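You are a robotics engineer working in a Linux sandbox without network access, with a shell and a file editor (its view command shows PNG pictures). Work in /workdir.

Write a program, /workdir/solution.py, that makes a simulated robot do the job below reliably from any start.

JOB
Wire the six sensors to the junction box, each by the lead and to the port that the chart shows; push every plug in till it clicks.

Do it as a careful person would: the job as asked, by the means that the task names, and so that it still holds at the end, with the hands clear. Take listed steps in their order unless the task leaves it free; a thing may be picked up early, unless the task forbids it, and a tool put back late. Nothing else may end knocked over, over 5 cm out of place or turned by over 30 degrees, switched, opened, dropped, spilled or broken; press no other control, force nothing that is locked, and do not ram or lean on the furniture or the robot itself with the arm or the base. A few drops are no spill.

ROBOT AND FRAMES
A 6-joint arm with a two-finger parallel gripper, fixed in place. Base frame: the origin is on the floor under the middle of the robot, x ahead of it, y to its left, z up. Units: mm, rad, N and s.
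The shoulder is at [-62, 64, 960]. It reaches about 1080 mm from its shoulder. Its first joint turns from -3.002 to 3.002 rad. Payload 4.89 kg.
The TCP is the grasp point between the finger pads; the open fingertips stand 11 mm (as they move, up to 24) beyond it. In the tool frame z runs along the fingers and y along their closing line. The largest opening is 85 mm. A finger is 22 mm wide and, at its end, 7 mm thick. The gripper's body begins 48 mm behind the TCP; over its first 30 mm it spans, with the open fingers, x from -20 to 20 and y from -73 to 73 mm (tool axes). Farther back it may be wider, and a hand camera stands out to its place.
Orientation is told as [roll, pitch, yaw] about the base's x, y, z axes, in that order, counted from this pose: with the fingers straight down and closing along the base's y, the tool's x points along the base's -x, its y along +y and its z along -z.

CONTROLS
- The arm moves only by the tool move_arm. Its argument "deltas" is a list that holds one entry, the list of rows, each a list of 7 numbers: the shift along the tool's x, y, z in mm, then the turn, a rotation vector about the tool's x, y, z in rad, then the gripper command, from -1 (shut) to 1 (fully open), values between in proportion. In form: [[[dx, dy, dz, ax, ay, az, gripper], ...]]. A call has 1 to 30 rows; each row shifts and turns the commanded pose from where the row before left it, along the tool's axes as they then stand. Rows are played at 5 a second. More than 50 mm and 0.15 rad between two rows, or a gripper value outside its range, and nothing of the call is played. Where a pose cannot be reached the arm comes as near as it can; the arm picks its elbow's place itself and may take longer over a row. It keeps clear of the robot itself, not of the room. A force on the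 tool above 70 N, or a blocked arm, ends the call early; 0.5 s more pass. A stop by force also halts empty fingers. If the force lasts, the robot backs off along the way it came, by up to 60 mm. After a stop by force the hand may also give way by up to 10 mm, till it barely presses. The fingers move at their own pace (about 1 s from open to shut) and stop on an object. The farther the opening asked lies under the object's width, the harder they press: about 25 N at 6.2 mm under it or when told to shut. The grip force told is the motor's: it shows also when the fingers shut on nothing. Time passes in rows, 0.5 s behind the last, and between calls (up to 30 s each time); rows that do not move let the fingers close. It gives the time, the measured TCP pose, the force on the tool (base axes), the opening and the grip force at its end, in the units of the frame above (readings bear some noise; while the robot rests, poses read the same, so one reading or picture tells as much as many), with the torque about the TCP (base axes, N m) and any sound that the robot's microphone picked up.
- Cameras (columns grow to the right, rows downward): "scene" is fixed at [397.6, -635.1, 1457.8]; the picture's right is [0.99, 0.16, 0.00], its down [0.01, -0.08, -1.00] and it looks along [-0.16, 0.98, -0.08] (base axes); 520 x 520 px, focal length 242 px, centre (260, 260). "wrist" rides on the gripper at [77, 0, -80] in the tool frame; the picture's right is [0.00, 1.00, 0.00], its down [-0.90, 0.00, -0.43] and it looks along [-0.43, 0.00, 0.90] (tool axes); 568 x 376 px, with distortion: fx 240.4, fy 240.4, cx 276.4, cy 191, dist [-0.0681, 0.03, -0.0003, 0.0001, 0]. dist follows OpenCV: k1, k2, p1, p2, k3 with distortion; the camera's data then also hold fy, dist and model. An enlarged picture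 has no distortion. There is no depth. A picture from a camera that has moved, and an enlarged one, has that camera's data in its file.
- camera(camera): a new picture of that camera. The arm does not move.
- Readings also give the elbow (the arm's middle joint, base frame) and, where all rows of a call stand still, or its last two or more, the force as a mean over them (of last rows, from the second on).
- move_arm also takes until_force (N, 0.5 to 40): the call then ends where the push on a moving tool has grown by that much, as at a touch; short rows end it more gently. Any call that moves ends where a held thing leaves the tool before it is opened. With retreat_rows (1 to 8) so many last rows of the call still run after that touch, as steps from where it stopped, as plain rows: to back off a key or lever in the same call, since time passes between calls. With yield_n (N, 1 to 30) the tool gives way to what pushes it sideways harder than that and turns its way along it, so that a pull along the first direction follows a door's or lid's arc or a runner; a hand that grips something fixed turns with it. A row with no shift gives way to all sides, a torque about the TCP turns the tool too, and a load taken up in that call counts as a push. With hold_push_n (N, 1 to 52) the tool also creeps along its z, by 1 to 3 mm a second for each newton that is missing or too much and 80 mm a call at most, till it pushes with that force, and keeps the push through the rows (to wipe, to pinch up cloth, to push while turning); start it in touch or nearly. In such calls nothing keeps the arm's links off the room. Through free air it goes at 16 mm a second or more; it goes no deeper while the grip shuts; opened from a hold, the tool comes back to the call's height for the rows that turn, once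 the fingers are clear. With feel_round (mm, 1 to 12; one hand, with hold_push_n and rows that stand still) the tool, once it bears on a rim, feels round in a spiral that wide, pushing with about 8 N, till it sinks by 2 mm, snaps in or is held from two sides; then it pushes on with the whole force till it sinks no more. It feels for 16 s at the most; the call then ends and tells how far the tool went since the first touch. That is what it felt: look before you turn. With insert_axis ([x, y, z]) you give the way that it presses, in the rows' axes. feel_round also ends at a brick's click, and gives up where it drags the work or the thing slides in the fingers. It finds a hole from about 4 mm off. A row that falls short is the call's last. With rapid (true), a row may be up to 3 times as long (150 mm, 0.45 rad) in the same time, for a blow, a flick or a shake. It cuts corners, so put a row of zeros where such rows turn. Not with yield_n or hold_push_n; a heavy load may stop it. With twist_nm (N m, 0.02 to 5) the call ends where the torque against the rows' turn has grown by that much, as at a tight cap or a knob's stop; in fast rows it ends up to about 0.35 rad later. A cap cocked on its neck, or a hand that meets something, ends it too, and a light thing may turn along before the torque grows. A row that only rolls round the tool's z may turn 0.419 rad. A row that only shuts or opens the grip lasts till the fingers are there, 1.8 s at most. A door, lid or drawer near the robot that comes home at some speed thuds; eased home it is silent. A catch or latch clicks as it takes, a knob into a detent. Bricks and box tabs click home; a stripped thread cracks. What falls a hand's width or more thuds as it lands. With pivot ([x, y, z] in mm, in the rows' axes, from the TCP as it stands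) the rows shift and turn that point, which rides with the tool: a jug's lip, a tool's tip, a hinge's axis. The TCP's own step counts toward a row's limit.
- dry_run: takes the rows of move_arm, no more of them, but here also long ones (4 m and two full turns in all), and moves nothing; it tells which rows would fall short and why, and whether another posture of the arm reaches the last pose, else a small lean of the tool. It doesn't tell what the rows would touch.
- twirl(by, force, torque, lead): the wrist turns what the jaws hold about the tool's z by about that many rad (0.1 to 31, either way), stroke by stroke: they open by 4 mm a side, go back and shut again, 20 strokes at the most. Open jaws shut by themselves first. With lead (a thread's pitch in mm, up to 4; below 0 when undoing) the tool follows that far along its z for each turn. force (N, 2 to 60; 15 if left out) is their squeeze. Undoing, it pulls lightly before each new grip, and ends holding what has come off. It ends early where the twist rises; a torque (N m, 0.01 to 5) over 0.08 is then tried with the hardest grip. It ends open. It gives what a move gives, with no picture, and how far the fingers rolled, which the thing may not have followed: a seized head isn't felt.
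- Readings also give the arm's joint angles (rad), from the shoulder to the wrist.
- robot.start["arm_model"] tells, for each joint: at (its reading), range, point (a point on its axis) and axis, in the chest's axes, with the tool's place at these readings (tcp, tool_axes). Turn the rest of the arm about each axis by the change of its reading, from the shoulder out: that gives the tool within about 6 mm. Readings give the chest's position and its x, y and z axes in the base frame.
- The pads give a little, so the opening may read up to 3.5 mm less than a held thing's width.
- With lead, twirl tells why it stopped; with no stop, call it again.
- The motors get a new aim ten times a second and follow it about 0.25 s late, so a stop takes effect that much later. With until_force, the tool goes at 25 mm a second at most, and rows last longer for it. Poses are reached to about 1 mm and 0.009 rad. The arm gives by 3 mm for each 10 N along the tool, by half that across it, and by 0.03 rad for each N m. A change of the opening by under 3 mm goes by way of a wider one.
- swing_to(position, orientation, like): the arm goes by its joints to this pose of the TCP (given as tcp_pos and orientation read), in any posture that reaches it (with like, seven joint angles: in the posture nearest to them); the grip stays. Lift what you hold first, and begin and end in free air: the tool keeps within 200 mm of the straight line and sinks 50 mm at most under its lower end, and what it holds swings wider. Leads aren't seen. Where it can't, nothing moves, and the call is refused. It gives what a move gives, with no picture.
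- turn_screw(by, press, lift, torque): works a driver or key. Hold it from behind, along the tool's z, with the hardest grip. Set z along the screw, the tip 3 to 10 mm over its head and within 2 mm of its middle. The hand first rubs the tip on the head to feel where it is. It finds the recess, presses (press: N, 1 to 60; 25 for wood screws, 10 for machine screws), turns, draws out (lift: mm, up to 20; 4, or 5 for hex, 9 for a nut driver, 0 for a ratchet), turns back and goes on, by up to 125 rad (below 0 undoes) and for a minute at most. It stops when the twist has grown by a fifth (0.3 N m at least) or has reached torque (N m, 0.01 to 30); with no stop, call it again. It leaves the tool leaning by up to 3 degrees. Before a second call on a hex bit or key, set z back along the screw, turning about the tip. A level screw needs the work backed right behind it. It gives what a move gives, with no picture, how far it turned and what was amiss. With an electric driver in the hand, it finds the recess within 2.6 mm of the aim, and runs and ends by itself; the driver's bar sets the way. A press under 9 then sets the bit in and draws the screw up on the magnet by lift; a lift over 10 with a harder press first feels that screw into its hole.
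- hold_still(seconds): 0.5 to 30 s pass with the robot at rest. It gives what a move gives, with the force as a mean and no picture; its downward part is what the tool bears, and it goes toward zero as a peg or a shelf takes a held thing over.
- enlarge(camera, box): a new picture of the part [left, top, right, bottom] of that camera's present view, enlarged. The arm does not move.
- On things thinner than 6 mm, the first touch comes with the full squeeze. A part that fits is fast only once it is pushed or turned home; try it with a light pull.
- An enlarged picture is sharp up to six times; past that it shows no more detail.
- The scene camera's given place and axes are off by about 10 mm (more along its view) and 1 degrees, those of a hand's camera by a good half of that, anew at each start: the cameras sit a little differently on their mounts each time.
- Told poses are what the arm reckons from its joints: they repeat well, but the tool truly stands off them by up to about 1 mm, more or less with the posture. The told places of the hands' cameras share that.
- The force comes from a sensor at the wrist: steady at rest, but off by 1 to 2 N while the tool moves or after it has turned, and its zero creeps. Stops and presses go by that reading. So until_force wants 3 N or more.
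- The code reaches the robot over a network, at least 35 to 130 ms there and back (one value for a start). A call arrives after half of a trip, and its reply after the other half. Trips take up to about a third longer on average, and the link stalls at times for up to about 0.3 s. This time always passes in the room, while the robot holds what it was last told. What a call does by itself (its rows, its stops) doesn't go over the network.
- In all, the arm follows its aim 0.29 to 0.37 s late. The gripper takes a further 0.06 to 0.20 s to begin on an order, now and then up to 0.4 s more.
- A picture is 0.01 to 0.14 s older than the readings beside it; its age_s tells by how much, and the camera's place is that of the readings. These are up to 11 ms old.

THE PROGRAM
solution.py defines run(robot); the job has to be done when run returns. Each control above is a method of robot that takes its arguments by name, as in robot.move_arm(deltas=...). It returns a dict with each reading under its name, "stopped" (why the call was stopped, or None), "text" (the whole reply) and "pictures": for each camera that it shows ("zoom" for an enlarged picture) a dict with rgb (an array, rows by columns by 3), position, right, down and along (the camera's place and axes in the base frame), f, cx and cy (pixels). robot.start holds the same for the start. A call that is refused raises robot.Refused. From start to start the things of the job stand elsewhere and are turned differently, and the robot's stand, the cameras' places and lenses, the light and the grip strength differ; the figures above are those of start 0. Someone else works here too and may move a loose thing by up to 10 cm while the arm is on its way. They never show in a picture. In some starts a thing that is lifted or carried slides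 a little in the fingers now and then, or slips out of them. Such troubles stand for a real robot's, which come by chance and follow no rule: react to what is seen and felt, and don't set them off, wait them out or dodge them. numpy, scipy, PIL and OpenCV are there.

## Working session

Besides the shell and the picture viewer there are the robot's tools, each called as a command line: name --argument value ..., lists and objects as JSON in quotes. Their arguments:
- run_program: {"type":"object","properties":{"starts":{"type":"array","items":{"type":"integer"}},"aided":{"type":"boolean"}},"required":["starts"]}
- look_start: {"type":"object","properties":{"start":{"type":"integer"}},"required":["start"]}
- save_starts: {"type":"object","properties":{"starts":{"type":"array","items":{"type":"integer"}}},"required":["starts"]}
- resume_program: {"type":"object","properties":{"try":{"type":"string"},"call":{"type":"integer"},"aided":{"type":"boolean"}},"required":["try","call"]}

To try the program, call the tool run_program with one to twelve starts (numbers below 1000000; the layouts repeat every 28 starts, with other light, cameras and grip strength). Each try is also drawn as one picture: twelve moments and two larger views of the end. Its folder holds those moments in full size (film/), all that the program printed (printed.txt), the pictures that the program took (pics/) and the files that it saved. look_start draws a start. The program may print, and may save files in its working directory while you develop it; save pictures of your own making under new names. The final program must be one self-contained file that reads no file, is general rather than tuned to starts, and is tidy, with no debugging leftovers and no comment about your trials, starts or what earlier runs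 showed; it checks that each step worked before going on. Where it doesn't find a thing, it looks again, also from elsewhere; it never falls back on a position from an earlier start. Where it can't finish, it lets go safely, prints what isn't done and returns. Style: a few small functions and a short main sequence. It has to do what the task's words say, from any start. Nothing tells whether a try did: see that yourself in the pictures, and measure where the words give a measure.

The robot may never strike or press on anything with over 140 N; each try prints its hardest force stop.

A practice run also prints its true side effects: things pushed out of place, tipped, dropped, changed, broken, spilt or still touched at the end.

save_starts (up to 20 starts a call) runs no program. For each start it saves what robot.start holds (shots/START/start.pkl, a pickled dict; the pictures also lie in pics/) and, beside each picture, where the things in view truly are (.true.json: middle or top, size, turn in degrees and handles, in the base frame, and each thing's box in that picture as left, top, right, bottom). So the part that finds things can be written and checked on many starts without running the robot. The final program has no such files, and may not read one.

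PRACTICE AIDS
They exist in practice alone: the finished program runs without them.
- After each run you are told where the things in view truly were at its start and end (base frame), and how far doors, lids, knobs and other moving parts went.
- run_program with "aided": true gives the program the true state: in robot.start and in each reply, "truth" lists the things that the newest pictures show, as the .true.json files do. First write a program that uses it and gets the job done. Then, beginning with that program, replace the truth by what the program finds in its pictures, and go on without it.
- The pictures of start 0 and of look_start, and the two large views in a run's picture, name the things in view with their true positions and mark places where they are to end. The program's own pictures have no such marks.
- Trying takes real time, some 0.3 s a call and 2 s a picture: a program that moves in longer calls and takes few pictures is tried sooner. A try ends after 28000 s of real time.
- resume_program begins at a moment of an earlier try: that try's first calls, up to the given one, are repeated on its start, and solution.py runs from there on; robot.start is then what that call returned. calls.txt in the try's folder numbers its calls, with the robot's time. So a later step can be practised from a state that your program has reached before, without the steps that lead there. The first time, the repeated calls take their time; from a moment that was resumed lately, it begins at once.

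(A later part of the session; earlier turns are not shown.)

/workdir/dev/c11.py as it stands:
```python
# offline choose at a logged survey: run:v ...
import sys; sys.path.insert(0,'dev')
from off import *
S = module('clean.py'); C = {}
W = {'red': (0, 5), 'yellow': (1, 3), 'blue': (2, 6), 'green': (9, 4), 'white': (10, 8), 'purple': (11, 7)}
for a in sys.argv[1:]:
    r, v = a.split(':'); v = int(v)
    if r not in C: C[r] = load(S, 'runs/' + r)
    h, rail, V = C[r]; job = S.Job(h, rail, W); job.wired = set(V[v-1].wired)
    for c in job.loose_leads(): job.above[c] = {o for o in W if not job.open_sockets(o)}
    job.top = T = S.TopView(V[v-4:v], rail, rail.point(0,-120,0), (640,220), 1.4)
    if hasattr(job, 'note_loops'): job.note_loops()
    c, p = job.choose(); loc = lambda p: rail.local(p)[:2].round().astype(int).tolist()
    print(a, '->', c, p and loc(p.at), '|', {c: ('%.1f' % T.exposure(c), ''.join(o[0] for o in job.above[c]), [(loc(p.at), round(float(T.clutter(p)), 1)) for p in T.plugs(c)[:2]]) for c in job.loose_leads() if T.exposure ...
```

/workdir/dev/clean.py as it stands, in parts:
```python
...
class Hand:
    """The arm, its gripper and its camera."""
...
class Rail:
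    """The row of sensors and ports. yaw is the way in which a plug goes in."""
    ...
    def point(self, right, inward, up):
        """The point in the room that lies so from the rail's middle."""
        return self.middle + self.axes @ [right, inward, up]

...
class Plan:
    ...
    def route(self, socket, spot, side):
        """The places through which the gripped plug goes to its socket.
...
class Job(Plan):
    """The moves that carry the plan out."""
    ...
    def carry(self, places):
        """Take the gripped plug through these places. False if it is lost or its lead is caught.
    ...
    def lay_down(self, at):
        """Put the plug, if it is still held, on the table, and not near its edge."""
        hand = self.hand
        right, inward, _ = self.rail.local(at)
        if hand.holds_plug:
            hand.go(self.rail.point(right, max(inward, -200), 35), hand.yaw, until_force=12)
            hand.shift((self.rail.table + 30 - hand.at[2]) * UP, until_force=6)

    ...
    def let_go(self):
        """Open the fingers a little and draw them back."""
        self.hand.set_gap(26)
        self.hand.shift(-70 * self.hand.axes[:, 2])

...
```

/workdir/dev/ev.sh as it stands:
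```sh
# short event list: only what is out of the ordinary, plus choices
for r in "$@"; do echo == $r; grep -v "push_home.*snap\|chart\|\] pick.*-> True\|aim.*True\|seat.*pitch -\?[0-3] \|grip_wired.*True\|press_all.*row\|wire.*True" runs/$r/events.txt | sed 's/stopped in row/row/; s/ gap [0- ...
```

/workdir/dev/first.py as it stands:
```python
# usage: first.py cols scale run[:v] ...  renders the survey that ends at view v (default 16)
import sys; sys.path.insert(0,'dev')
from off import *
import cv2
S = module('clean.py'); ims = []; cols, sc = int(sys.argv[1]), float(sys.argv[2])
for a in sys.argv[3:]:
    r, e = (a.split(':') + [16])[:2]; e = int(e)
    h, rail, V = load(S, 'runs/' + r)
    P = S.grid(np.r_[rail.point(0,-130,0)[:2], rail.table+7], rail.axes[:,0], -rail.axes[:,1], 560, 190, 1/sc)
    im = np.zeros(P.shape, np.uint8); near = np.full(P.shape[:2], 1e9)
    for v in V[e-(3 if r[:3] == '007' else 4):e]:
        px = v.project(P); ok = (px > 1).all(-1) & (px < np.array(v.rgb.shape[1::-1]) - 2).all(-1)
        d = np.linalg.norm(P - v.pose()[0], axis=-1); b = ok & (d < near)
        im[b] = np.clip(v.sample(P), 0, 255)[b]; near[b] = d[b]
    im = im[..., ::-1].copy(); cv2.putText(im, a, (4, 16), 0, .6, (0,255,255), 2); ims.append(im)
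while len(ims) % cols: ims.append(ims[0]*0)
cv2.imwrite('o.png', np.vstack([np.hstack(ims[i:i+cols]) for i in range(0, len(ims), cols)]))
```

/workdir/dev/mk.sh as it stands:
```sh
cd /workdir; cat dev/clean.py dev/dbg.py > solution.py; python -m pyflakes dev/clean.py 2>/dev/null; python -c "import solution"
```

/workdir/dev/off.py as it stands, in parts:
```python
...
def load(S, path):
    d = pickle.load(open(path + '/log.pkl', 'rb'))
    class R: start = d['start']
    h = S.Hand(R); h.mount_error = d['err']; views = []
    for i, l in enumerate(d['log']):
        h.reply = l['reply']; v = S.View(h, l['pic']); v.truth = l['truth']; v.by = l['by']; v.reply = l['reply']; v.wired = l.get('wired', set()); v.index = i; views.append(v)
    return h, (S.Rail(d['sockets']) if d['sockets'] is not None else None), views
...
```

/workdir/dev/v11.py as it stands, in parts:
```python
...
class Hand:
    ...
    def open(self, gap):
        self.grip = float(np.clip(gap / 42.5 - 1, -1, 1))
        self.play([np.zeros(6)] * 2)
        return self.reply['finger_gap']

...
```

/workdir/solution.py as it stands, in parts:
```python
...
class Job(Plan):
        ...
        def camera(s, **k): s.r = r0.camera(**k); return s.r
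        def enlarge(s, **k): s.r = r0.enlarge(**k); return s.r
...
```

run_program --starts '[178,206,234,207]'

```text
start 178: the program ran to its end; ended at 1200 s after 453 calls; force stops 0; side effects: none; picture: runs/027_start178/film.png
truly, at the start (base frame, mm): red sensor lead middle [622.0, 500.0, 747.0]; red sensor plug middle [737.0, 516.0, 747.0], turned 88.0 degrees; red sensor plug middle [739.0, 565.0, 747.0], turned 96.0 degrees; yellow sensor lead middle [301.0, 484.0, 743.0]; yellow sensor plug middle [436.0, 484.0, 747.0], turned -66.0 degrees; yellow sensor plug middle [415.0, 530.0, 747.0], turned -66.0 degrees; blue sensor lead middle [114.0, 407.0, 743.0]; blue sensor plug middle [245.0, 402.0, 747.0], turned 99.0 degrees; blue sensor plug middle [238.0, 451.0, 747.0], turned -82.0 degrees; green sensor lead middle [260.0, 588.0, 743.0]; green sensor plug middle [132.0, 559.0, 747.0], turned -89.0 degrees; green sensor plug middle [131.0, 609.0, 747.0], turned -89.0 degrees; white sensor lead middle [461.0, 457.0, 743.0]; white sensor plug middle [347.0, 392.0, 747.0], turned -72.0 degrees; white sensor plug middle [331.0, 439.0, 747.0], turned -71.0 degrees; purple sensor lead middle [701.0, 513.0, 743.0]
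truly, at the end (base frame, mm): red sensor lead middle [272.0, 513.0, 767.0]; red sensor plug middle [400.0, 616.0, 785.0], turned 138.0 degrees; red sensor plug middle [125.0, 616.0, 785.0], turned -180.0 degrees; yellow sensor lead middle [242.0, 495.0, 760.0]; yellow sensor plug middle [320.0, 616.0, 785.0], turned 161.0 degrees; yellow sensor plug middle [185.0, 616.0, 785.0], turned 179.0 degrees; blue sensor lead middle [346.0, 500.0, 758.0]; blue sensor plug middle [440.0, 616.0, 785.0], turned 174.0 degrees; blue sensor plug middle [245.0, 616.0, 785.0], turned -179.0 degrees; green sensor lead middle [475.0, 504.0, 761.0]; green sensor plug middle [360.0, 616.0, 785.0], turned -3.0 degrees; green sensor plug middle [595.0, 616.0, 785.0], turned -180.0 degrees; white sensor lead middle [584.0, 494.0, 759.0]; white sensor plug middle [520.0, 616.0, 785.0], turned -177.0 degrees; white sensor plug middle [655.0, 616.0, 785.0], turned -144.0 degrees; purple sensor lead middle [600.0, 503.0, 764.0]
wired 12 steps 14 drag 2 fail 0 unplug 0 feel 0 pops 0 thuds 0

start 206: the program ran to its end; ended at 1374 s after 682 calls; force stops 0; side effects: sw white lead a on the floor; sw white lead b on the floor; picture: runs/027_start206/film.png
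truly, at the start (base frame, mm): red sensor lead middle [622.0, 500.0, 747.0]; red sensor plug middle [737.0, 516.0, 747.0], turned 88.0 degrees; red sensor plug middle [739.0, 565.0, 747.0], turned 96.0 degrees; yellow sensor lead middle [301.0, 484.0, 743.0]; yellow sensor plug middle [436.0, 484.0, 747.0], turned -66.0 degrees; yellow sensor plug middle [415.0, 530.0, 747.0], turned -66.0 degrees; blue sensor lead middle [114.0, 407.0, 743.0]; blue sensor plug middle [245.0, 402.0, 747.0], turned 99.0 degrees; blue sensor plug middle [238.0, 451.0, 747.0], turned -82.0 degrees; green sensor lead middle [260.0, 588.0, 743.0]; green sensor plug middle [132.0, 559.0, 747.0], turned -89.0 degrees; green sensor plug middle [131.0, 609.0, 747.0], turned -89.0 degrees; white sensor lead middle [461.0, 457.0, 743.0]; white sensor plug middle [347.0, 392.0, 747.0], turned -72.0 degrees; white sensor plug middle [331.0, 439.0, 747.0], turned -71.0 degrees; purple sensor lead middle [701.0, 513.0, 743.0]
truly, at the end (base frame, mm): red sensor lead middle [266.0, 511.0, 767.0]; red sensor plug middle [400.0, 616.0, 785.0], turned 177.0 degrees; red sensor plug middle [125.0, 616.0, 785.0], turned 27.0 degrees; yellow sensor lead middle [241.0, 496.0, 759.0]; yellow sensor plug middle [320.0, 616.0, 785.0], turned 20.0 degrees; yellow sensor plug middle [185.0, 616.0, 785.0], turned -176.0 degrees; blue sensor lead middle [344.0, 499.0, 759.0]; blue sensor plug middle [440.0, 616.0, 785.0], turned 64.0 degrees; blue sensor plug middle [245.0, 616.0, 785.0], turned -180.0 degrees; green sensor lead middle [467.0, 507.0, 768.0]; green sensor plug middle [360.0, 616.0, 785.0], turned 0.0 degrees; green sensor plug middle [595.0, 616.0, 785.0], turned -179.0 degrees; purple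 sensor lead middle [597.0, 504.0, 761.0]; purple sensor plug middle [480.0, 616.0, 785.0], turned -166.0 degrees; purple sensor plug middle [715.0, 616.0, 785.0], turned -180.0 degrees
Not done: 2 of the plugs of the white lead could not be put in.
wired 10 steps 24 drag 12 fail 10 unplug 0 feel 0 pops 0 thuds 2

start 234: the program ran to its end; ended at 1163 s after 450 calls; force stops 0; side effects: none; picture: runs/027_start234/film.png
truly, at the start (base frame, mm): red sensor lead middle [622.0, 500.0, 747.0]; red sensor plug middle [737.0, 516.0, 747.0], turned 88.0 degrees; red sensor plug middle [739.0, 565.0, 747.0], turned 96.0 degrees; yellow sensor lead middle [301.0, 484.0, 743.0]; yellow sensor plug middle [436.0, 484.0, 747.0], turned -66.0 degrees; yellow sensor plug middle [415.0, 530.0, 747.0], turned -66.0 degrees; blue sensor lead middle [114.0, 407.0, 743.0]; blue sensor plug middle [245.0, 402.0, 747.0], turned 99.0 degrees; blue sensor plug middle [238.0, 451.0, 747.0], turned -82.0 degrees; green sensor lead middle [260.0, 588.0, 743.0]; green sensor plug middle [132.0, 559.0, 747.0], turned -89.0 degrees; green sensor plug middle [131.0, 609.0, 747.0], turned -89.0 degrees; white sensor lead middle [461.0, 457.0, 743.0]; white sensor plug middle [347.0, 392.0, 747.0], turned -72.0 degrees; white sensor plug middle [331.0, 439.0, 747.0], turned -71.0 degrees; purple sensor lead middle [701.0, 513.0, 743.0]
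truly, at the end (base frame, mm): red sensor lead middle [273.0, 513.0, 766.0]; red sensor plug middle [400.0, 616.0, 785.0], turned -167.0 degrees; red sensor plug middle [125.0, 616.0, 785.0], turned -175.0 degrees; yellow sensor lead middle [248.0, 494.0, 758.0]; yellow sensor plug middle [320.0, 616.0, 785.0], turned -144.0 degrees; yellow sensor plug middle [185.0, 616.0, 785.0], turned -177.0 degrees; blue sensor lead middle [346.0, 500.0, 757.0]; blue sensor plug middle [440.0, 616.0, 785.0], turned -178.0 degrees; blue sensor plug middle [245.0, 616.0, 785.0], turned -172.0 degrees; green sensor lead middle [475.0, 504.0, 760.0]; green sensor plug middle [360.0, 616.0, 785.0], turned 170.0 degrees; green sensor plug middle [595.0, 616.0, 785.0], turned 180.0 degrees; white sensor lead middle [583.0, 494.0, 758.0]; white sensor plug middle [520.0, 616.0, 785.0], turned -166.0 degrees; white sensor plug middle [655.0, 616.0, 785.0], turned 172.0 degrees; purple sensor lead middle [600.0, 503.0, 763.0]
wired 12 steps 14 drag 2 fail 1 unplug 0 feel 0 pops 0 thuds 0

start 207: the program ran to its end; ended at 1130 s after 435 calls; force stops 0; side effects: none; picture: runs/027_start207/film.png
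truly, at the start (base frame, mm): red sensor lead middle [703.0, 459.0, 743.0]; red sensor plug middle [836.0, 421.0, 747.0], turned 85.0 degrees; red sensor plug middle [822.0, 467.0, 747.0], turned 20.0 degrees; yellow sensor lead middle [319.0, 519.0, 743.0]; yellow sensor plug middle [449.0, 541.0, 747.0], turned 111.0 degrees; yellow sensor plug middle [432.0, 588.0, 747.0], turned -69.0 degrees; blue sensor lead middle [51.0, 391.0, 743.0]; blue sensor plug middle [183.0, 385.0, 747.0], turned 99.0 degrees; blue sensor plug middle [175.0, 434.0, 747.0], turned 100.0 degrees; green sensor lead middle [177.0, 565.0, 743.0]; green sensor plug middle [46.0, 555.0, 747.0], turned -97.0 degrees; green sensor plug middle [51.0, 605.0, 747.0], turned -97.0 degrees; white sensor lead middle [445.0, 506.0, 745.0]; white sensor plug middle [318.0, 514.0, 747.0], turned -97.0 degrees; white sensor plug middle [325.0, 566.0, 747.0], turned -97.0 degrees; purple sensor lead middle [690.0, 522.0, 744.0]
truly, at the end (base frame, mm): red sensor lead middle [213.0, 510.0, 765.0]; red sensor plug middle [350.0, 616.0, 785.0], turned 155.0 degrees; red sensor plug middle [75.0, 616.0, 785.0], turned 178.0 degrees; yellow sensor lead middle [209.0, 494.0, 759.0]; yellow sensor plug middle [270.0, 616.0, 785.0], turned 134.0 degrees; yellow sensor plug middle [135.0, 616.0, 785.0], turned 179.0 degrees; blue sensor lead middle [291.0, 499.0, 758.0]; blue sensor plug middle [390.0, 616.0, 785.0], turned 5.0 degrees; blue sensor plug middle [195.0, 616.0, 785.0], turned 163.0 degrees; green sensor lead middle [426.0, 504.0, 761.0]; green sensor plug middle [310.0, 616.0, 785.0], turned -68.0 degrees; green sensor plug middle [545.0, 616.0, 785.0], turned -178.0 degrees; white sensor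 lead middle [544.0, 510.0, 759.0]; white sensor plug middle [605.0, 616.0, 785.0], turned -39.0 degrees; white sensor plug middle [470.0, 616.0, 785.0], turned -179.0 degrees; purple sensor lead middle [550.0, 504.0, 763.0]
wired 12 steps 13 drag 1 fail 0 unplug 0 feel 0 pops 0 thuds 0
```

```bash
cd /workdir && sh dev/ev.sh 027_start206 | head -40 | cut -c1-170; grep -n "thud" runs/027_start206/events.txt; sh dev/ev.sh 027_start178 027_start234 | grep -v plan | cut -c1-120 | head -44
```

```text
== 027_start206
[v16 t40] green None
[v17 t58] reach_down [-72.6 -51.7 -21.1] F [0.3 0.2 0.3] gap 13.6 row 14: F much 
[v17 t69] drag green -> True gap 3.2 Fmax 2.0
[v21 t78] blue +1[-175. -230.]/-81 s1.18
[v22 t94] plan [-339. -141.]
[v27 t173] blue +0[-313. -112.]/71 s1.17
[v33 t222] yellow +1[ 14. -148.]/-65 s1.11
[v34 t235] reach_down [ 14.7 -148.6 -17.7] F [-0.2 -0.1 0.5] gap 20.0 row 13: F much 
[v34 t236] plan [-459. -159.]
[v35 t310] seat [-1.7 0.2 20.6] pitch 4 clear 2.08
[v39 t328] yellow +0[-435. -152.]/89 s1.18
[v45 t380] white None
[v46 t407] drag white -> True gap 2.9 Fmax 1.1
[v50 t416] red +1[ 318. -114.]/-93 s1.20
[v51 t431] plan [-380. -161.]
[v56 t528] red +0[-309. -146.]/50 s1.19
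[v62 t574] purple -1[157. -96.]/57 s1.17
[v63 t587] plan [ 284. -178.]
[v68 t657] purple +0[ 208. -206.]/-98 s1.15
[v74 t707] white -1[ 22. -277.]/127 s1.18
[v75 t725] plan [ 299. -200.]
[v75 t736] carry [ 25. -197.7 215.9] F [-2.4 -0. -4.5] gap 13.3 row 24: F much 
[v75 t747] wire white 8 [ 299. -200.] -1.00 -> False gap 13.3 Fmax 0.9
[v75 t749] set_gap [ 25.1 -199.4 -14.8] F [-0.1 -0. 0.2] gap 26.1 thud, thud None 
[v87 t769] white None
[v87 t769] drag white -> False
[v99 t790] green None
[v100 t803] reach_down [-181.8 -124.1 -21.1] F [-0.2 0.3 0.4] gap 13.9 row 14: F much 
[v100 t818] drag green -> True gap 3.5 Fmax 1.5
[v112 t838] white None
[v112 t838] drag white -> False
[v124 t860] green +1[-239. -126.]/-44 s1.11
[v125 t876] plan [ 15. -200.]
[v125 t878] carry [-235.5 -126.2 -5. ] F [-5.7 2.9 1.1] gap 13.6 row 1: F much a 
[v125 t879] lay_down [-235.8 -125.8 -4.9] F [ 6.5 -2.5 0. ] gap 13.6 row 1: F much a 
[v125 t880] lay_down [-236.2 -125.8 -5.1] F [-3.3 -1.7 2.7] gap 13.6 row 1: F much a 
[v125 t880] wire green 9 [ 15. -200.] 1.00 -> False
[v137 t900] green None
[v138 t912] reach_down [-263.8 -156.2 -21. ] F [-0.3 0.3 0.8] gap 13.6 row 14: F much 
65:[v75 t749]      set_gap [  25.1 -199.4  -14.8] F [-0.1 -0.   0.2] gap 26.1 thud, thud None 
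== 027_start178
[v16 t41] green None
[v17 t57] reach_down [-128.8 -75.4 -20.3] F [ 0.7 -0.1 0.5] gap 13.6 row 14: F much 
[v17 t68] drag green -> True gap 3.1 Fmax 1.1
[v21 t79] white -1[ -71. -241.]/109 s1.11
[v27 t178] white +0[ 234. -211.]/-85 s1.15
[v33 t228] blue +1[-175. -231.]/-82 s1.18
[v39 t324] blue +0[-310. -140.]/74 s1.18
[v45 t375] yellow +1[ 16. -148.]/-65 s1.04
[v51 t482] yellow +0[-436. -152.]/87 s1.18
[v57 t536] green -1[-281. -86.]/64 s1.19
[v63 t634] green +0[ 72. -196.]/-68 s1.10
[v69 t684] red +1[ 318. -116.]/-92 s1.19
[v75 t798] red +0[-327. -142.]/54 s1.19
[v81 t842] purple None
[v82 t870] drag purple -> True gap 3.1 Fmax 1.8
[v86 t881] purple +1[ 279. -110.]/80 s1.16
[v92 t976] purple +0[ 45. -118.]/56 s1.17
[v94 t1002] seat [-0.7 0.6 16.5] pitch -5 clear 2.06
== 027_start234
[v16 t41] green None
[v17 t59] reach_down [-106.9 -72.1 -17.7] F [0.5 0.3 0.1] gap 14.4 row 13: F much 
[v17 t60] drag green -> False
[v21 t70] white -1[ -72. -241.]/110 s1.10
[v27 t167] white +0[ 235. -213.]/-84 s1.13
[v33 t216] blue +1[-175. -230.]/-81 s1.18
[v39 t311] blue +0[-310. -136.]/74 s1.16
[v45 t360] yellow +1[ 15. -148.]/-66 s1.01
[v51 t465] yellow +0[-425. -171.]/93 s1.19
[v57 t518] green -1[-293. -76.]/95 s1.20
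[v63 t615] green +0[ 68. -195.]/-67 s1.11
[v69 t664] red +1[ 318. -116.]/-92 s1.18
[v75 t776] red +0[-310. -130.]/47 s1.15
[v81 t818] purple None
[v82 t831] reach_down [ 250.6 -145.8 -20.6] F [-0.1 0.5 0.6] gap 14.4 row 14: F much 
[v82 t845] drag purple -> True gap 3.5 Fmax 1.4
[v86 t856] purple +1[ 278. -109.]/79 s1.18
[v92 t948] purple +0[ 41. -124.]/58 s1.18
[v94 t973] seat [-0.5 0.2 17.1] pitch -4 clear 1.96
```

```bash
cd /workdir && python dev/first.py 2 0.7 027_start206:16 027_start206:21 027_start206:45 027_start206:50 027_start206:62 027_start206:68 027_start206:74 027_start206:79; python dev/c11.py 027_start206:21 027_start206:45 027_start206:50 027_start206:62 027_start206:74
```

```text
027_start206:21 -> blue [-175, -230] | {'blue': ('0.7', '', [([-175, -230], 0.0), ([-182, -181], 0.1)]), 'white': ('0.5', '', [([-72, -240], 0.0), ([-88, -193], 0.1)])}
027_start206:45 -> green None | {'white': ('0.6', 'b', [([-72, -242], 6.3), ([-73, -223], 4.7)])}
027_start206:50 -> green None | {'white': ('0.5', 'b', [([10, -242], 0.0), ([-46, -216], 0.4)])}
027_start206:62 -> green None | {'white': ('0.5', 'b', [([10, -242], 0.0), ([-46, -216], 0.4)])}
027_start206:74 -> green None | {'white': ('1.0', 'pb', [([22, -277], 0.0), ([-45, -216], 0.2)])}
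```

View /workdir/o.png

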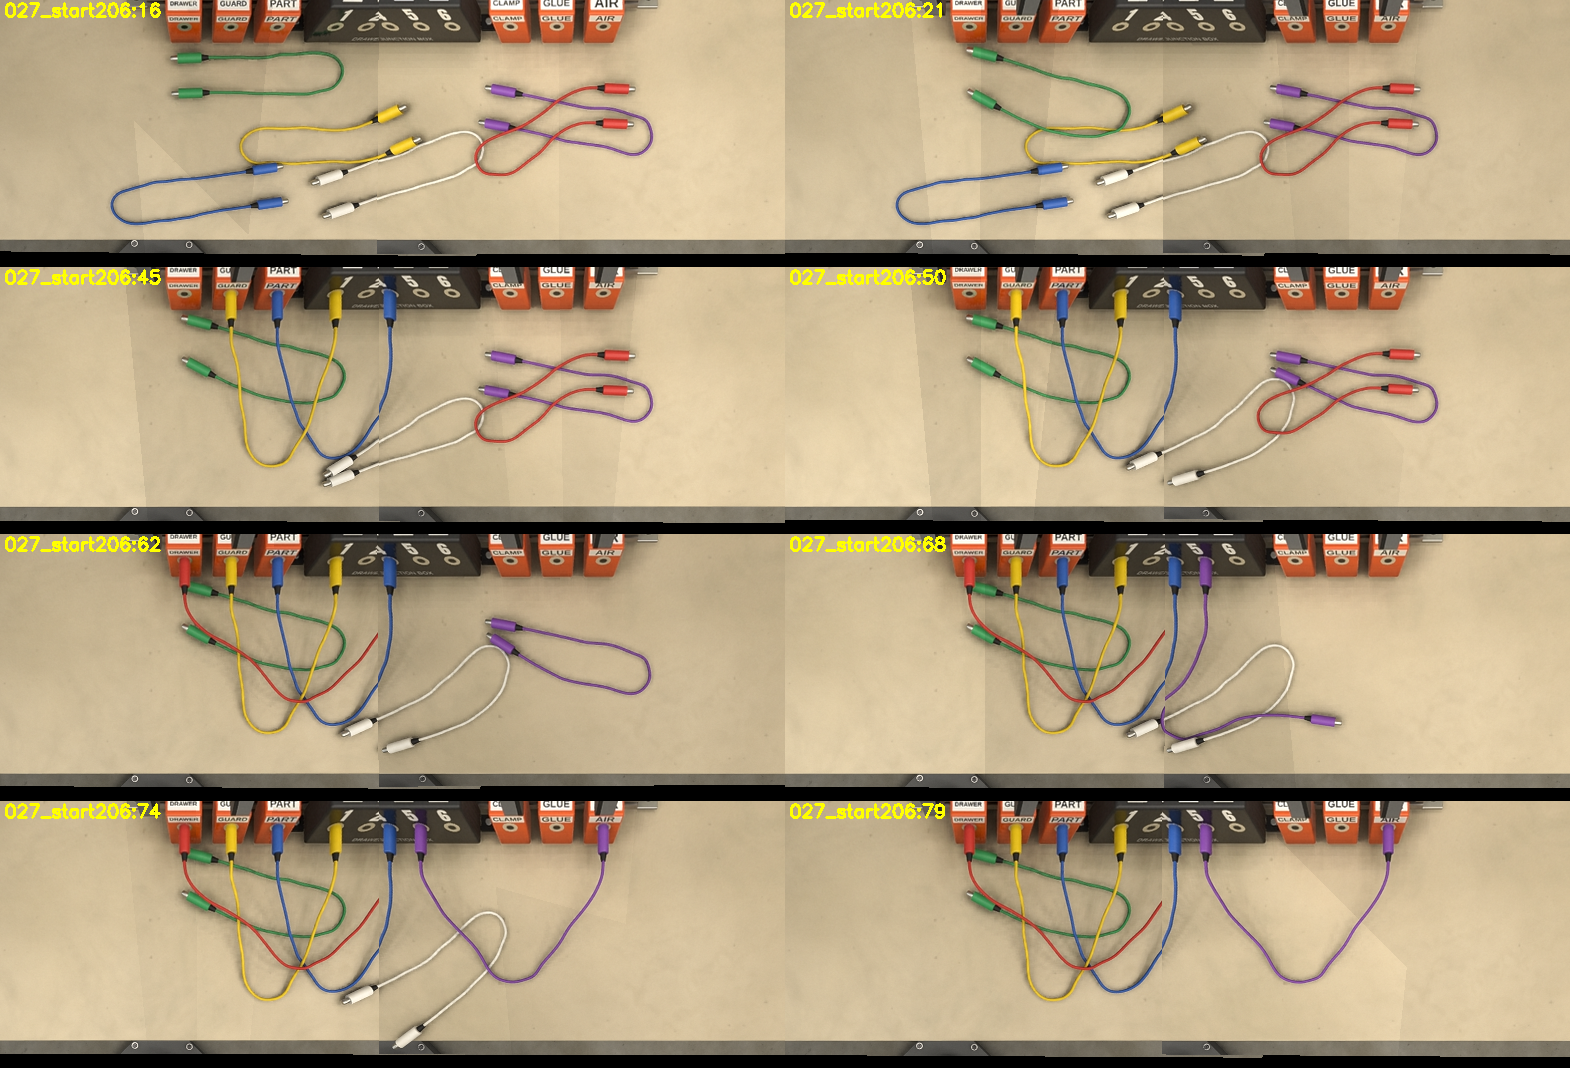

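```bash
cd /workdir && cat dev/watch.py; grep -n "" runs/027_start206/calls.txt | awk -F'[ :]+' '$0 ~ /7[0-5][0-9]\.[0-9]/' | cut -c1-150 | head -30; echo; grep -h "  carry .*F much\|  carry .*left\|  carry .*slip" runs/02[2-7]_start*/events.txt -H | cut -c6-150
```

```text
import numpy as np, cv2
from scipy.spatial.transform import Rotation as R
def run(robot):
    st = {'r': robot.start, 'g': -1.}; ims = []
    def shot():
        a = robot.camera(camera='wrist')['pictures']['wrist']['rgb'][::-1, ::-1]
        ims.append(cv2.resize(a[..., ::-1], (426, 282), interpolation=cv2.INTER_AREA))
    def shift(by):
        ax = R.from_euler('xyz', st['r']['orientation']).as_matrix() * [-1, 1, -1]; n = int(np.linalg.norm(by) / 5) + 1
        st['r'] = robot.move_arm(deltas=[[[*map(float, ax.T @ by / n), 0, 0, 0, st['g']]] * n + [[0] * 6 + [st['g']]] * 2]); shot()
    shot(); shift(np.array([0, 0, 50.]))
    for k in range(3): shift(np.array([117, 35, 0]) / 3)
    shift(np.array([0, 0, -42.])); st['g'] = -.39; shift(np.zeros(3)); shift(np.array([0, 0, 70.]))
    while len(ims) % 3: ims.append(ims[0] * 0)
    cv2.imwrite('watch.png', np.vstack([np.hstack(ims[i:i + 3]) for i in range(0, len(ims), 3)]))
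260:260 700.6 s move_arm
261:261 703.1 s move_arm
262:262 703.2 s enlarge
263:263 703.3 s enlarge
264:264 706.8 s move_arm
265:265 706.9 s enlarge
266:266 707.0 s enlarge
267:267 709.5 s move_arm
268:268 716.2 s move_arm
269:269 717.1 s move_arm
270:270 718.5 s move_arm
271:271 718.5 s enlarge
272:272 720.0 s move_arm
273:273 723.4 s move_arm
274:274 724.9 s move_arm
275:275 735.8 s move_arm
276:276 744.2 s move_arm
277:277 747.3 s move_arm
278:278 748.8 s move_arm
279:279 750.4 s move_arm
280:280 753.1 s move_arm
281:281 753.2 s enlarge
282:282 753.3 s enlarge
283:283 756.9 s move_arm
284:284 757.0 s enlarge
285:285 757.0 s enlarge
286:286 759.4 s move_arm
287:287 759.5 s enlarge
288:288 759.6 s enlarge

026_start57/events.txt:[v46 t370]      carry [-226.  -114.    48.8] F [-0.  -0.1  0.1] gap 0.0  stopped in row 2: the held thing left the tool; t
027_start206/events.txt:[v75 t736]      carry [  25.  -197.7  215.9] F [-2.4 -0.  -4.5] gap 13.3  stopped in row 24: F much  
027_start206/events.txt:[v125 t878]      carry [-235.5 -126.2   -5. ] F [-5.7  2.9  1.1] gap 13.6  stopped in row 1: F much a 
```

```bash
cd /workdir && cat > dev/watch2.py <<'E'
import numpy as np, cv2
from scipy.spatial.transform import Rotation as R
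def run(robot):
    st = {'r': robot.start, 'g': -1.}; ims = []
    p = robot.camera(camera='scene')['pictures']['scene']
    d = np.array([430, 430, 800.]) - p['position']; c = np.array([p['cx'], p['cy']]) + p['f'] * np.array([d @ p['right'], d @ p['down']]) / (d @ p['along'])
    def shot():
        a = robot.enlarge(camera='scene', box=[int(v) for v in (*(c - 50), *(c + 50))])['pictures']['zoom']['rgb']
        im = cv2.resize(a[..., ::-1], (480, 480), interpolation=cv2.INTER_AREA)
        cv2.putText(im, str(np.round(st['r']['tcp_pos'])) + str(np.round(st['r']['wrist_force'])), (4, 16), 0, .5, (0, 255, 255), 1); ims.append(im)
    def shift(by, **o):
        ax = R.from_euler('xyz', st['r']['orientation']).as_matrix() * [-1, 1, -1]; n = int(np.linalg.norm(by) / 5) + 1
        st['r'] = robot.move_arm(deltas=[[[*map(float, ax.T @ by / n), 0, 0, 0, st['g']]] * n + [[0] * 6 + [st['g']]] * 2], **o); shot()
    for k in range(4): shift(np.array([0, 80, 232.]) / 4, until_force=6)
    for k in range(3): shift(np.array([0, 0, -231.]) / 3)
    st['g'] = -.39; shift(np.zeros(3)); shot()
    while len(ims) % 3: ims.append(ims[0] * 0)
    cv2.imwrite('watch.png', np.vstack([np.hstack(ims[i:i + 3]) for i in range(0, len(ims), 3)]))
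E
cp dev/watch2.py solution.py
```

```text
(no output)
```

resume_program --try "027_start206" --call 274

```text
start 206: the program ran to its end; ended at 756 s after 18 calls; force stops 0; side effects: sw white lead a is still touched; sw white lead is still touched; picture: runs/028_start206/film.png
truly, at the start (base frame, mm): red sensor lead middle [622.0, 500.0, 747.0]; red sensor plug middle [737.0, 516.0, 747.0], turned 88.0 degrees; red sensor plug middle [739.0, 565.0, 747.0], turned 96.0 degrees; yellow sensor lead middle [301.0, 484.0, 743.0]; yellow sensor plug middle [436.0, 484.0, 747.0], turned -66.0 degrees; yellow sensor plug middle [415.0, 530.0, 747.0], turned -66.0 degrees; blue sensor lead middle [114.0, 407.0, 743.0]; blue sensor plug middle [245.0, 402.0, 747.0], turned 99.0 degrees; blue sensor plug middle [238.0, 451.0, 747.0], turned -82.0 degrees; green sensor lead middle [260.0, 588.0, 743.0]; green sensor plug middle [132.0, 559.0, 747.0], turned -89.0 degrees; green sensor plug middle [131.0, 609.0, 747.0], turned -89.0 degrees; white sensor lead middle [461.0, 457.0, 743.0]; white sensor plug middle [347.0, 392.0, 747.0], turned -72.0 degrees; white sensor plug middle [331.0, 439.0, 747.0], turned -71.0 degrees; purple sensor lead middle [701.0, 513.0, 743.0]
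truly, at the end (base frame, mm): red sensor lead middle [272.0, 513.0, 767.0]; red sensor plug middle [400.0, 616.0, 785.0], turned 177.0 degrees; red sensor plug middle [125.0, 616.0, 785.0], turned 62.0 degrees; yellow sensor lead middle [250.0, 494.0, 760.0]; yellow sensor plug middle [320.0, 616.0, 785.0], turned 26.0 degrees; yellow sensor plug middle [185.0, 616.0, 785.0], turned 175.0 degrees; blue sensor lead middle [342.0, 498.0, 759.0]; blue sensor plug middle [440.0, 616.0, 785.0], turned -30.0 degrees; blue sensor plug middle [245.0, 616.0, 785.0], turned -180.0 degrees; green sensor lead middle [267.0, 545.0, 743.0]; green sensor plug middle [144.0, 549.0, 747.0], turned 62.0 degrees; green sensor plug middle [145.0, 613.0, 747.0], turned -105.0 degrees; white sensor lead middle [498.0, 485.0, 752.0]; white sensor plug middle [437.0, 434.0, 747.0], turned 101.0 degrees; white sensor plug middle [353.0, 413.0, 747.0], turned -58.0 degrees; purple sensor lead middle [594.0, 506.0, 758.0]
```

```bash
cd /workdir && sh dev/mk.sh; ls -dt runs/* | head -2; cp $(ls -dt runs/*/ | head -1)watch.png o.png
```

```text
runs/028_start206
runs/027_start206
```

View /workdir/o.png

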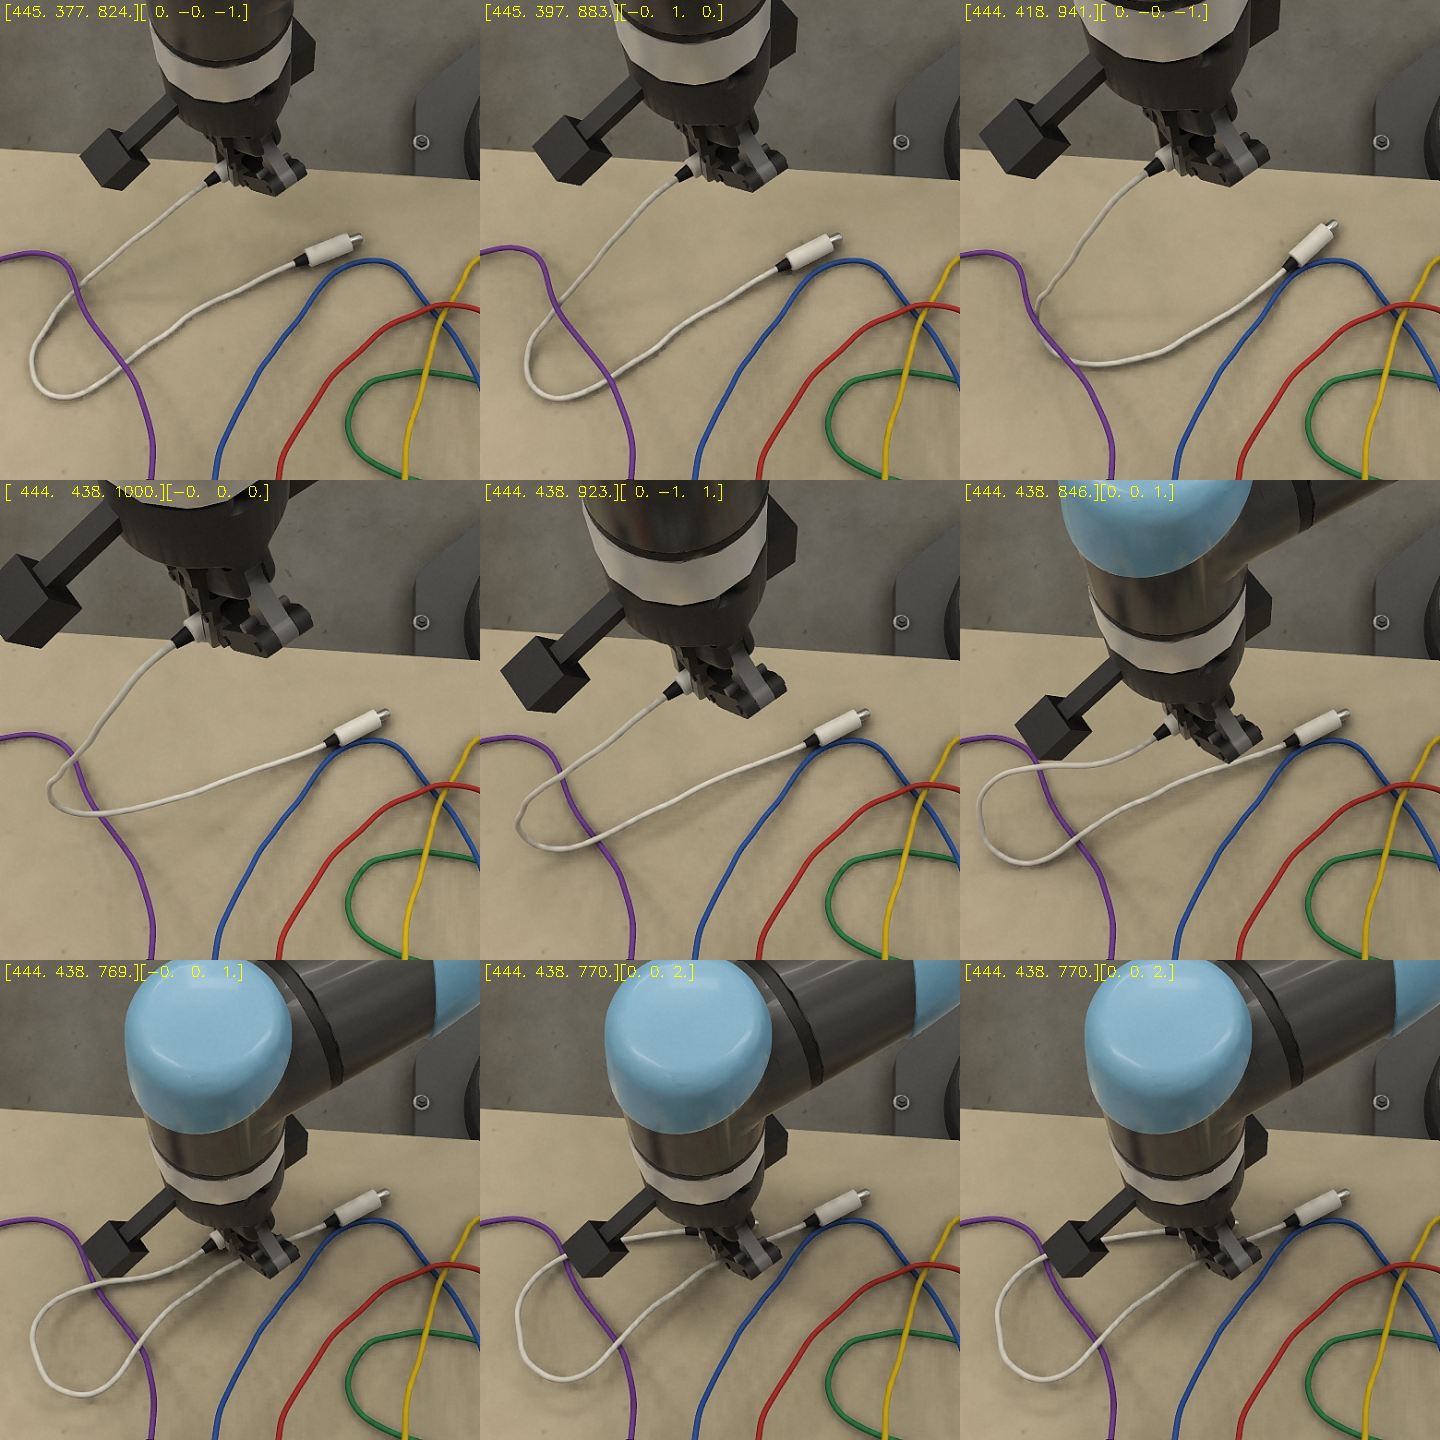

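```bash
cd /workdir && cp runs/027_start206/log.pkl /workdir/dev/resume.pkl && python - <<'E'
import pickle, numpy as np
d = pickle.load(open('/workdir/dev/resume.pkl', 'rb'))
s = d['start']; w = s['pictures']['wrist']
def plain(x):
    if isinstance(x, dict): return {k: plain(v) for k, v in x.items() if k != 'rgb'}
    if isinstance(x, (list, tuple)): return [plain(v) for v in x]
    if isinstance(x, (np.ndarray, np.generic)): return x.tolist()
    return x
keep = plain({k: s[k] for k in ('tcp_pos', 'orientation', 'arm_model', 'chest position', 'joint angles', 'finger_gap')}); keep['pictures'] = {'wrist': plain(w)}
open('dev/watch3.py', 'w').write(f'''

START, SOCKETS = {keep!r}, {d['sockets'].tolist()!r}
def run(robot):
    START['pictures']['wrist'] = {{k: np.array(v) if isinstance(v, list) else v for k, v in START['pictures']['wrist'].items()}}
    now, robot.start = robot.start, START
    hand = Hand(robot); hand.reply, hand.grip = now, -1.
    rail = Rail(np.array(SOCKETS)); job = Job(hand, rail, {{'white': (10, 8)}}); ims = []
    p = robot.camera(camera='scene')['pictures']['scene']
    d = np.array([430, 400, 800.]) - p['position']; c = np.array([p['cx'], p['cy']]) + p['f'] * np.array([d @ p['right'], d @ p['down']]) / (d @ p['along'])
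    play = Hand.play
    def spy(self, rows, **o):
        ok = play(self, rows, **o); r = self.reply
        print(len(rows), np.round(rows[0], 3), np.round(r['tcp_pos']), r['orientation'], r['wrist_force'], r['joint angles'], r['stopped'], r.get('heard'))
        a = robot.enlarge(camera='scene', box=[int(v) for v in (*(c - 65), *(c + 65))])['pictures']['zoom']['rgb']
        ims.append(cv2.resize(a[..., ::-1], (420, 420), interpolation=cv2.INTER_AREA)); return ok
    Hand.play = spy
    source = hand.at; print(now['joint angles'], now['orientation'])
    if not job.carry(job.route(8, rail.point(299, -200, -38), -1)[:1]): job.lay_down(source); job.let_go()
    while len(ims) % 3: ims.append(ims[0] * 0)
    cv2.imwrite('watch.png', np.vstack([np.hstack(ims[i:i + 3]) for i in range(0, len(ims), 3)]))
''')
E
cat dev/clean.py dev/watch3.py > solution.py
```

```text
(no output)
```

resume_program --try "027_start206" --call 274

```text
start 206: the program ran to its end; ended at 752 s after 11 calls; force stops 0; side effects: sw white lead a on the floor; sw white lead b on the floor; picture: runs/029_start206/film.png
truly, at the start (base frame, mm): red sensor lead middle [622.0, 500.0, 747.0]; red sensor plug middle [737.0, 516.0, 747.0], turned 88.0 degrees; red sensor plug middle [739.0, 565.0, 747.0], turned 96.0 degrees; yellow sensor lead middle [301.0, 484.0, 743.0]; yellow sensor plug middle [436.0, 484.0, 747.0], turned -66.0 degrees; yellow sensor plug middle [415.0, 530.0, 747.0], turned -66.0 degrees; blue sensor lead middle [114.0, 407.0, 743.0]; blue sensor plug middle [245.0, 402.0, 747.0], turned 99.0 degrees; blue sensor plug middle [238.0, 451.0, 747.0], turned -82.0 degrees; green sensor lead middle [260.0, 588.0, 743.0]; green sensor plug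 middle [132.0, 559.0, 747.0], turned -89.0 degrees; green sensor plug middle [131.0, 609.0, 747.0], turned -89.0 degrees; white sensor lead middle [461.0, 457.0, 743.0]; white sensor plug middle [347.0, 392.0, 747.0], turned -72.0 degrees; white sensor plug middle [331.0, 439.0, 747.0], turned -71.0 degrees; purple sensor lead middle [701.0, 513.0, 743.0]
truly, at the end (base frame, mm): red sensor lead middle [272.0, 513.0, 767.0]; red sensor plug middle [400.0, 616.0, 785.0], turned 177.0 degrees; red sensor plug middle [125.0, 616.0, 785.0], turned 62.0 degrees; yellow sensor lead middle [250.0, 494.0, 760.0]; yellow sensor plug middle [320.0, 616.0, 785.0], turned 26.0 degrees; yellow sensor plug middle [185.0, 616.0, 785.0], turned 175.0 degrees; blue sensor lead middle [342.0, 498.0, 759.0]; blue sensor plug middle [440.0, 616.0, 785.0], turned -29.0 degrees; blue sensor plug middle [245.0, 616.0, 785.0], turned -180.0 degrees; green sensor lead middle [267.0, 545.0, 743.0]; green sensor plug middle [144.0, 549.0, 747.0], turned 62.0 degrees; green sensor plug middle [145.0, 613.0, 747.0], turned -105.0 degrees; white sensor plug middle [400.0, 203.0, 9.0], turned -152.0 degrees; purple sensor lead middle [596.0, 504.0, 761.0]; purple sensor plug middle [480.0, 616.0, 785.0], turned -168.0 degrees; purple sensor plug middle [715.0, 616.0, 785.0], turned -180.0 degrees
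[0.487, 0.478, 0.0, 2.091, 2.566, 1.573, 2.918] [0.002, -0.002, -2.431]
46 [  2.314  -2.687 -10.508  -0.      0.     -0.138] [ 445.  440. 1014.] [0.002, -0.004, 0.825] [-3.1, -0.2, -4.2] [0.62, 0.225, 0.0, 1.655, 1.883, 1.567, -0.206] stopped in row 25: the force on the tool changed by as much as was asked; the commanded pose now lies on the row's line, as far along as the tool got None
7 [ 1.044e+00 -1.111e+00  3.851e+01  0.000e+00  1.000e-03 -0.000e+00] [446. 433. 821.] [0.002, -0.004, 0.824] [0.1, -0.5, 0.1] [0.609, 0.457, 0.0, 1.904, 2.365, 1.569, -0.215] None None
4 [ 0.101 -0.05  25.141  0.     0.     0.   ] [446. 433. 770.] [0.002, -0.004, 0.824] [0.1, 0.6, 1.1] [0.609, 0.552, 0.0, 1.93, 2.484, 1.569, -0.215] None None
2 [0. 0. 0. 0. 0. 0.] [446. 433. 771.] [0.002, -0.004, 0.824] [0.4, 0.3, 0.9] [0.609, 0.552, 0.0, 1.93, 2.484, 1.569, -0.215] None thud, thud
4 [  0.   0. -35.   0.   0.   0.] [446. 433. 841.] [0.002, -0.004, 0.824] [-0.2, 0.5, 0.2] [0.609, 0.422, 0.0, 1.89, 2.316, 1.569, -0.215] None None
```

```bash
cd /workdir && sh dev/mk.sh; R=$(ls -d runs/*/ | tail -1); echo $R; cp ${R}watch.png o.png
```

```text
runs/029_start206/
```

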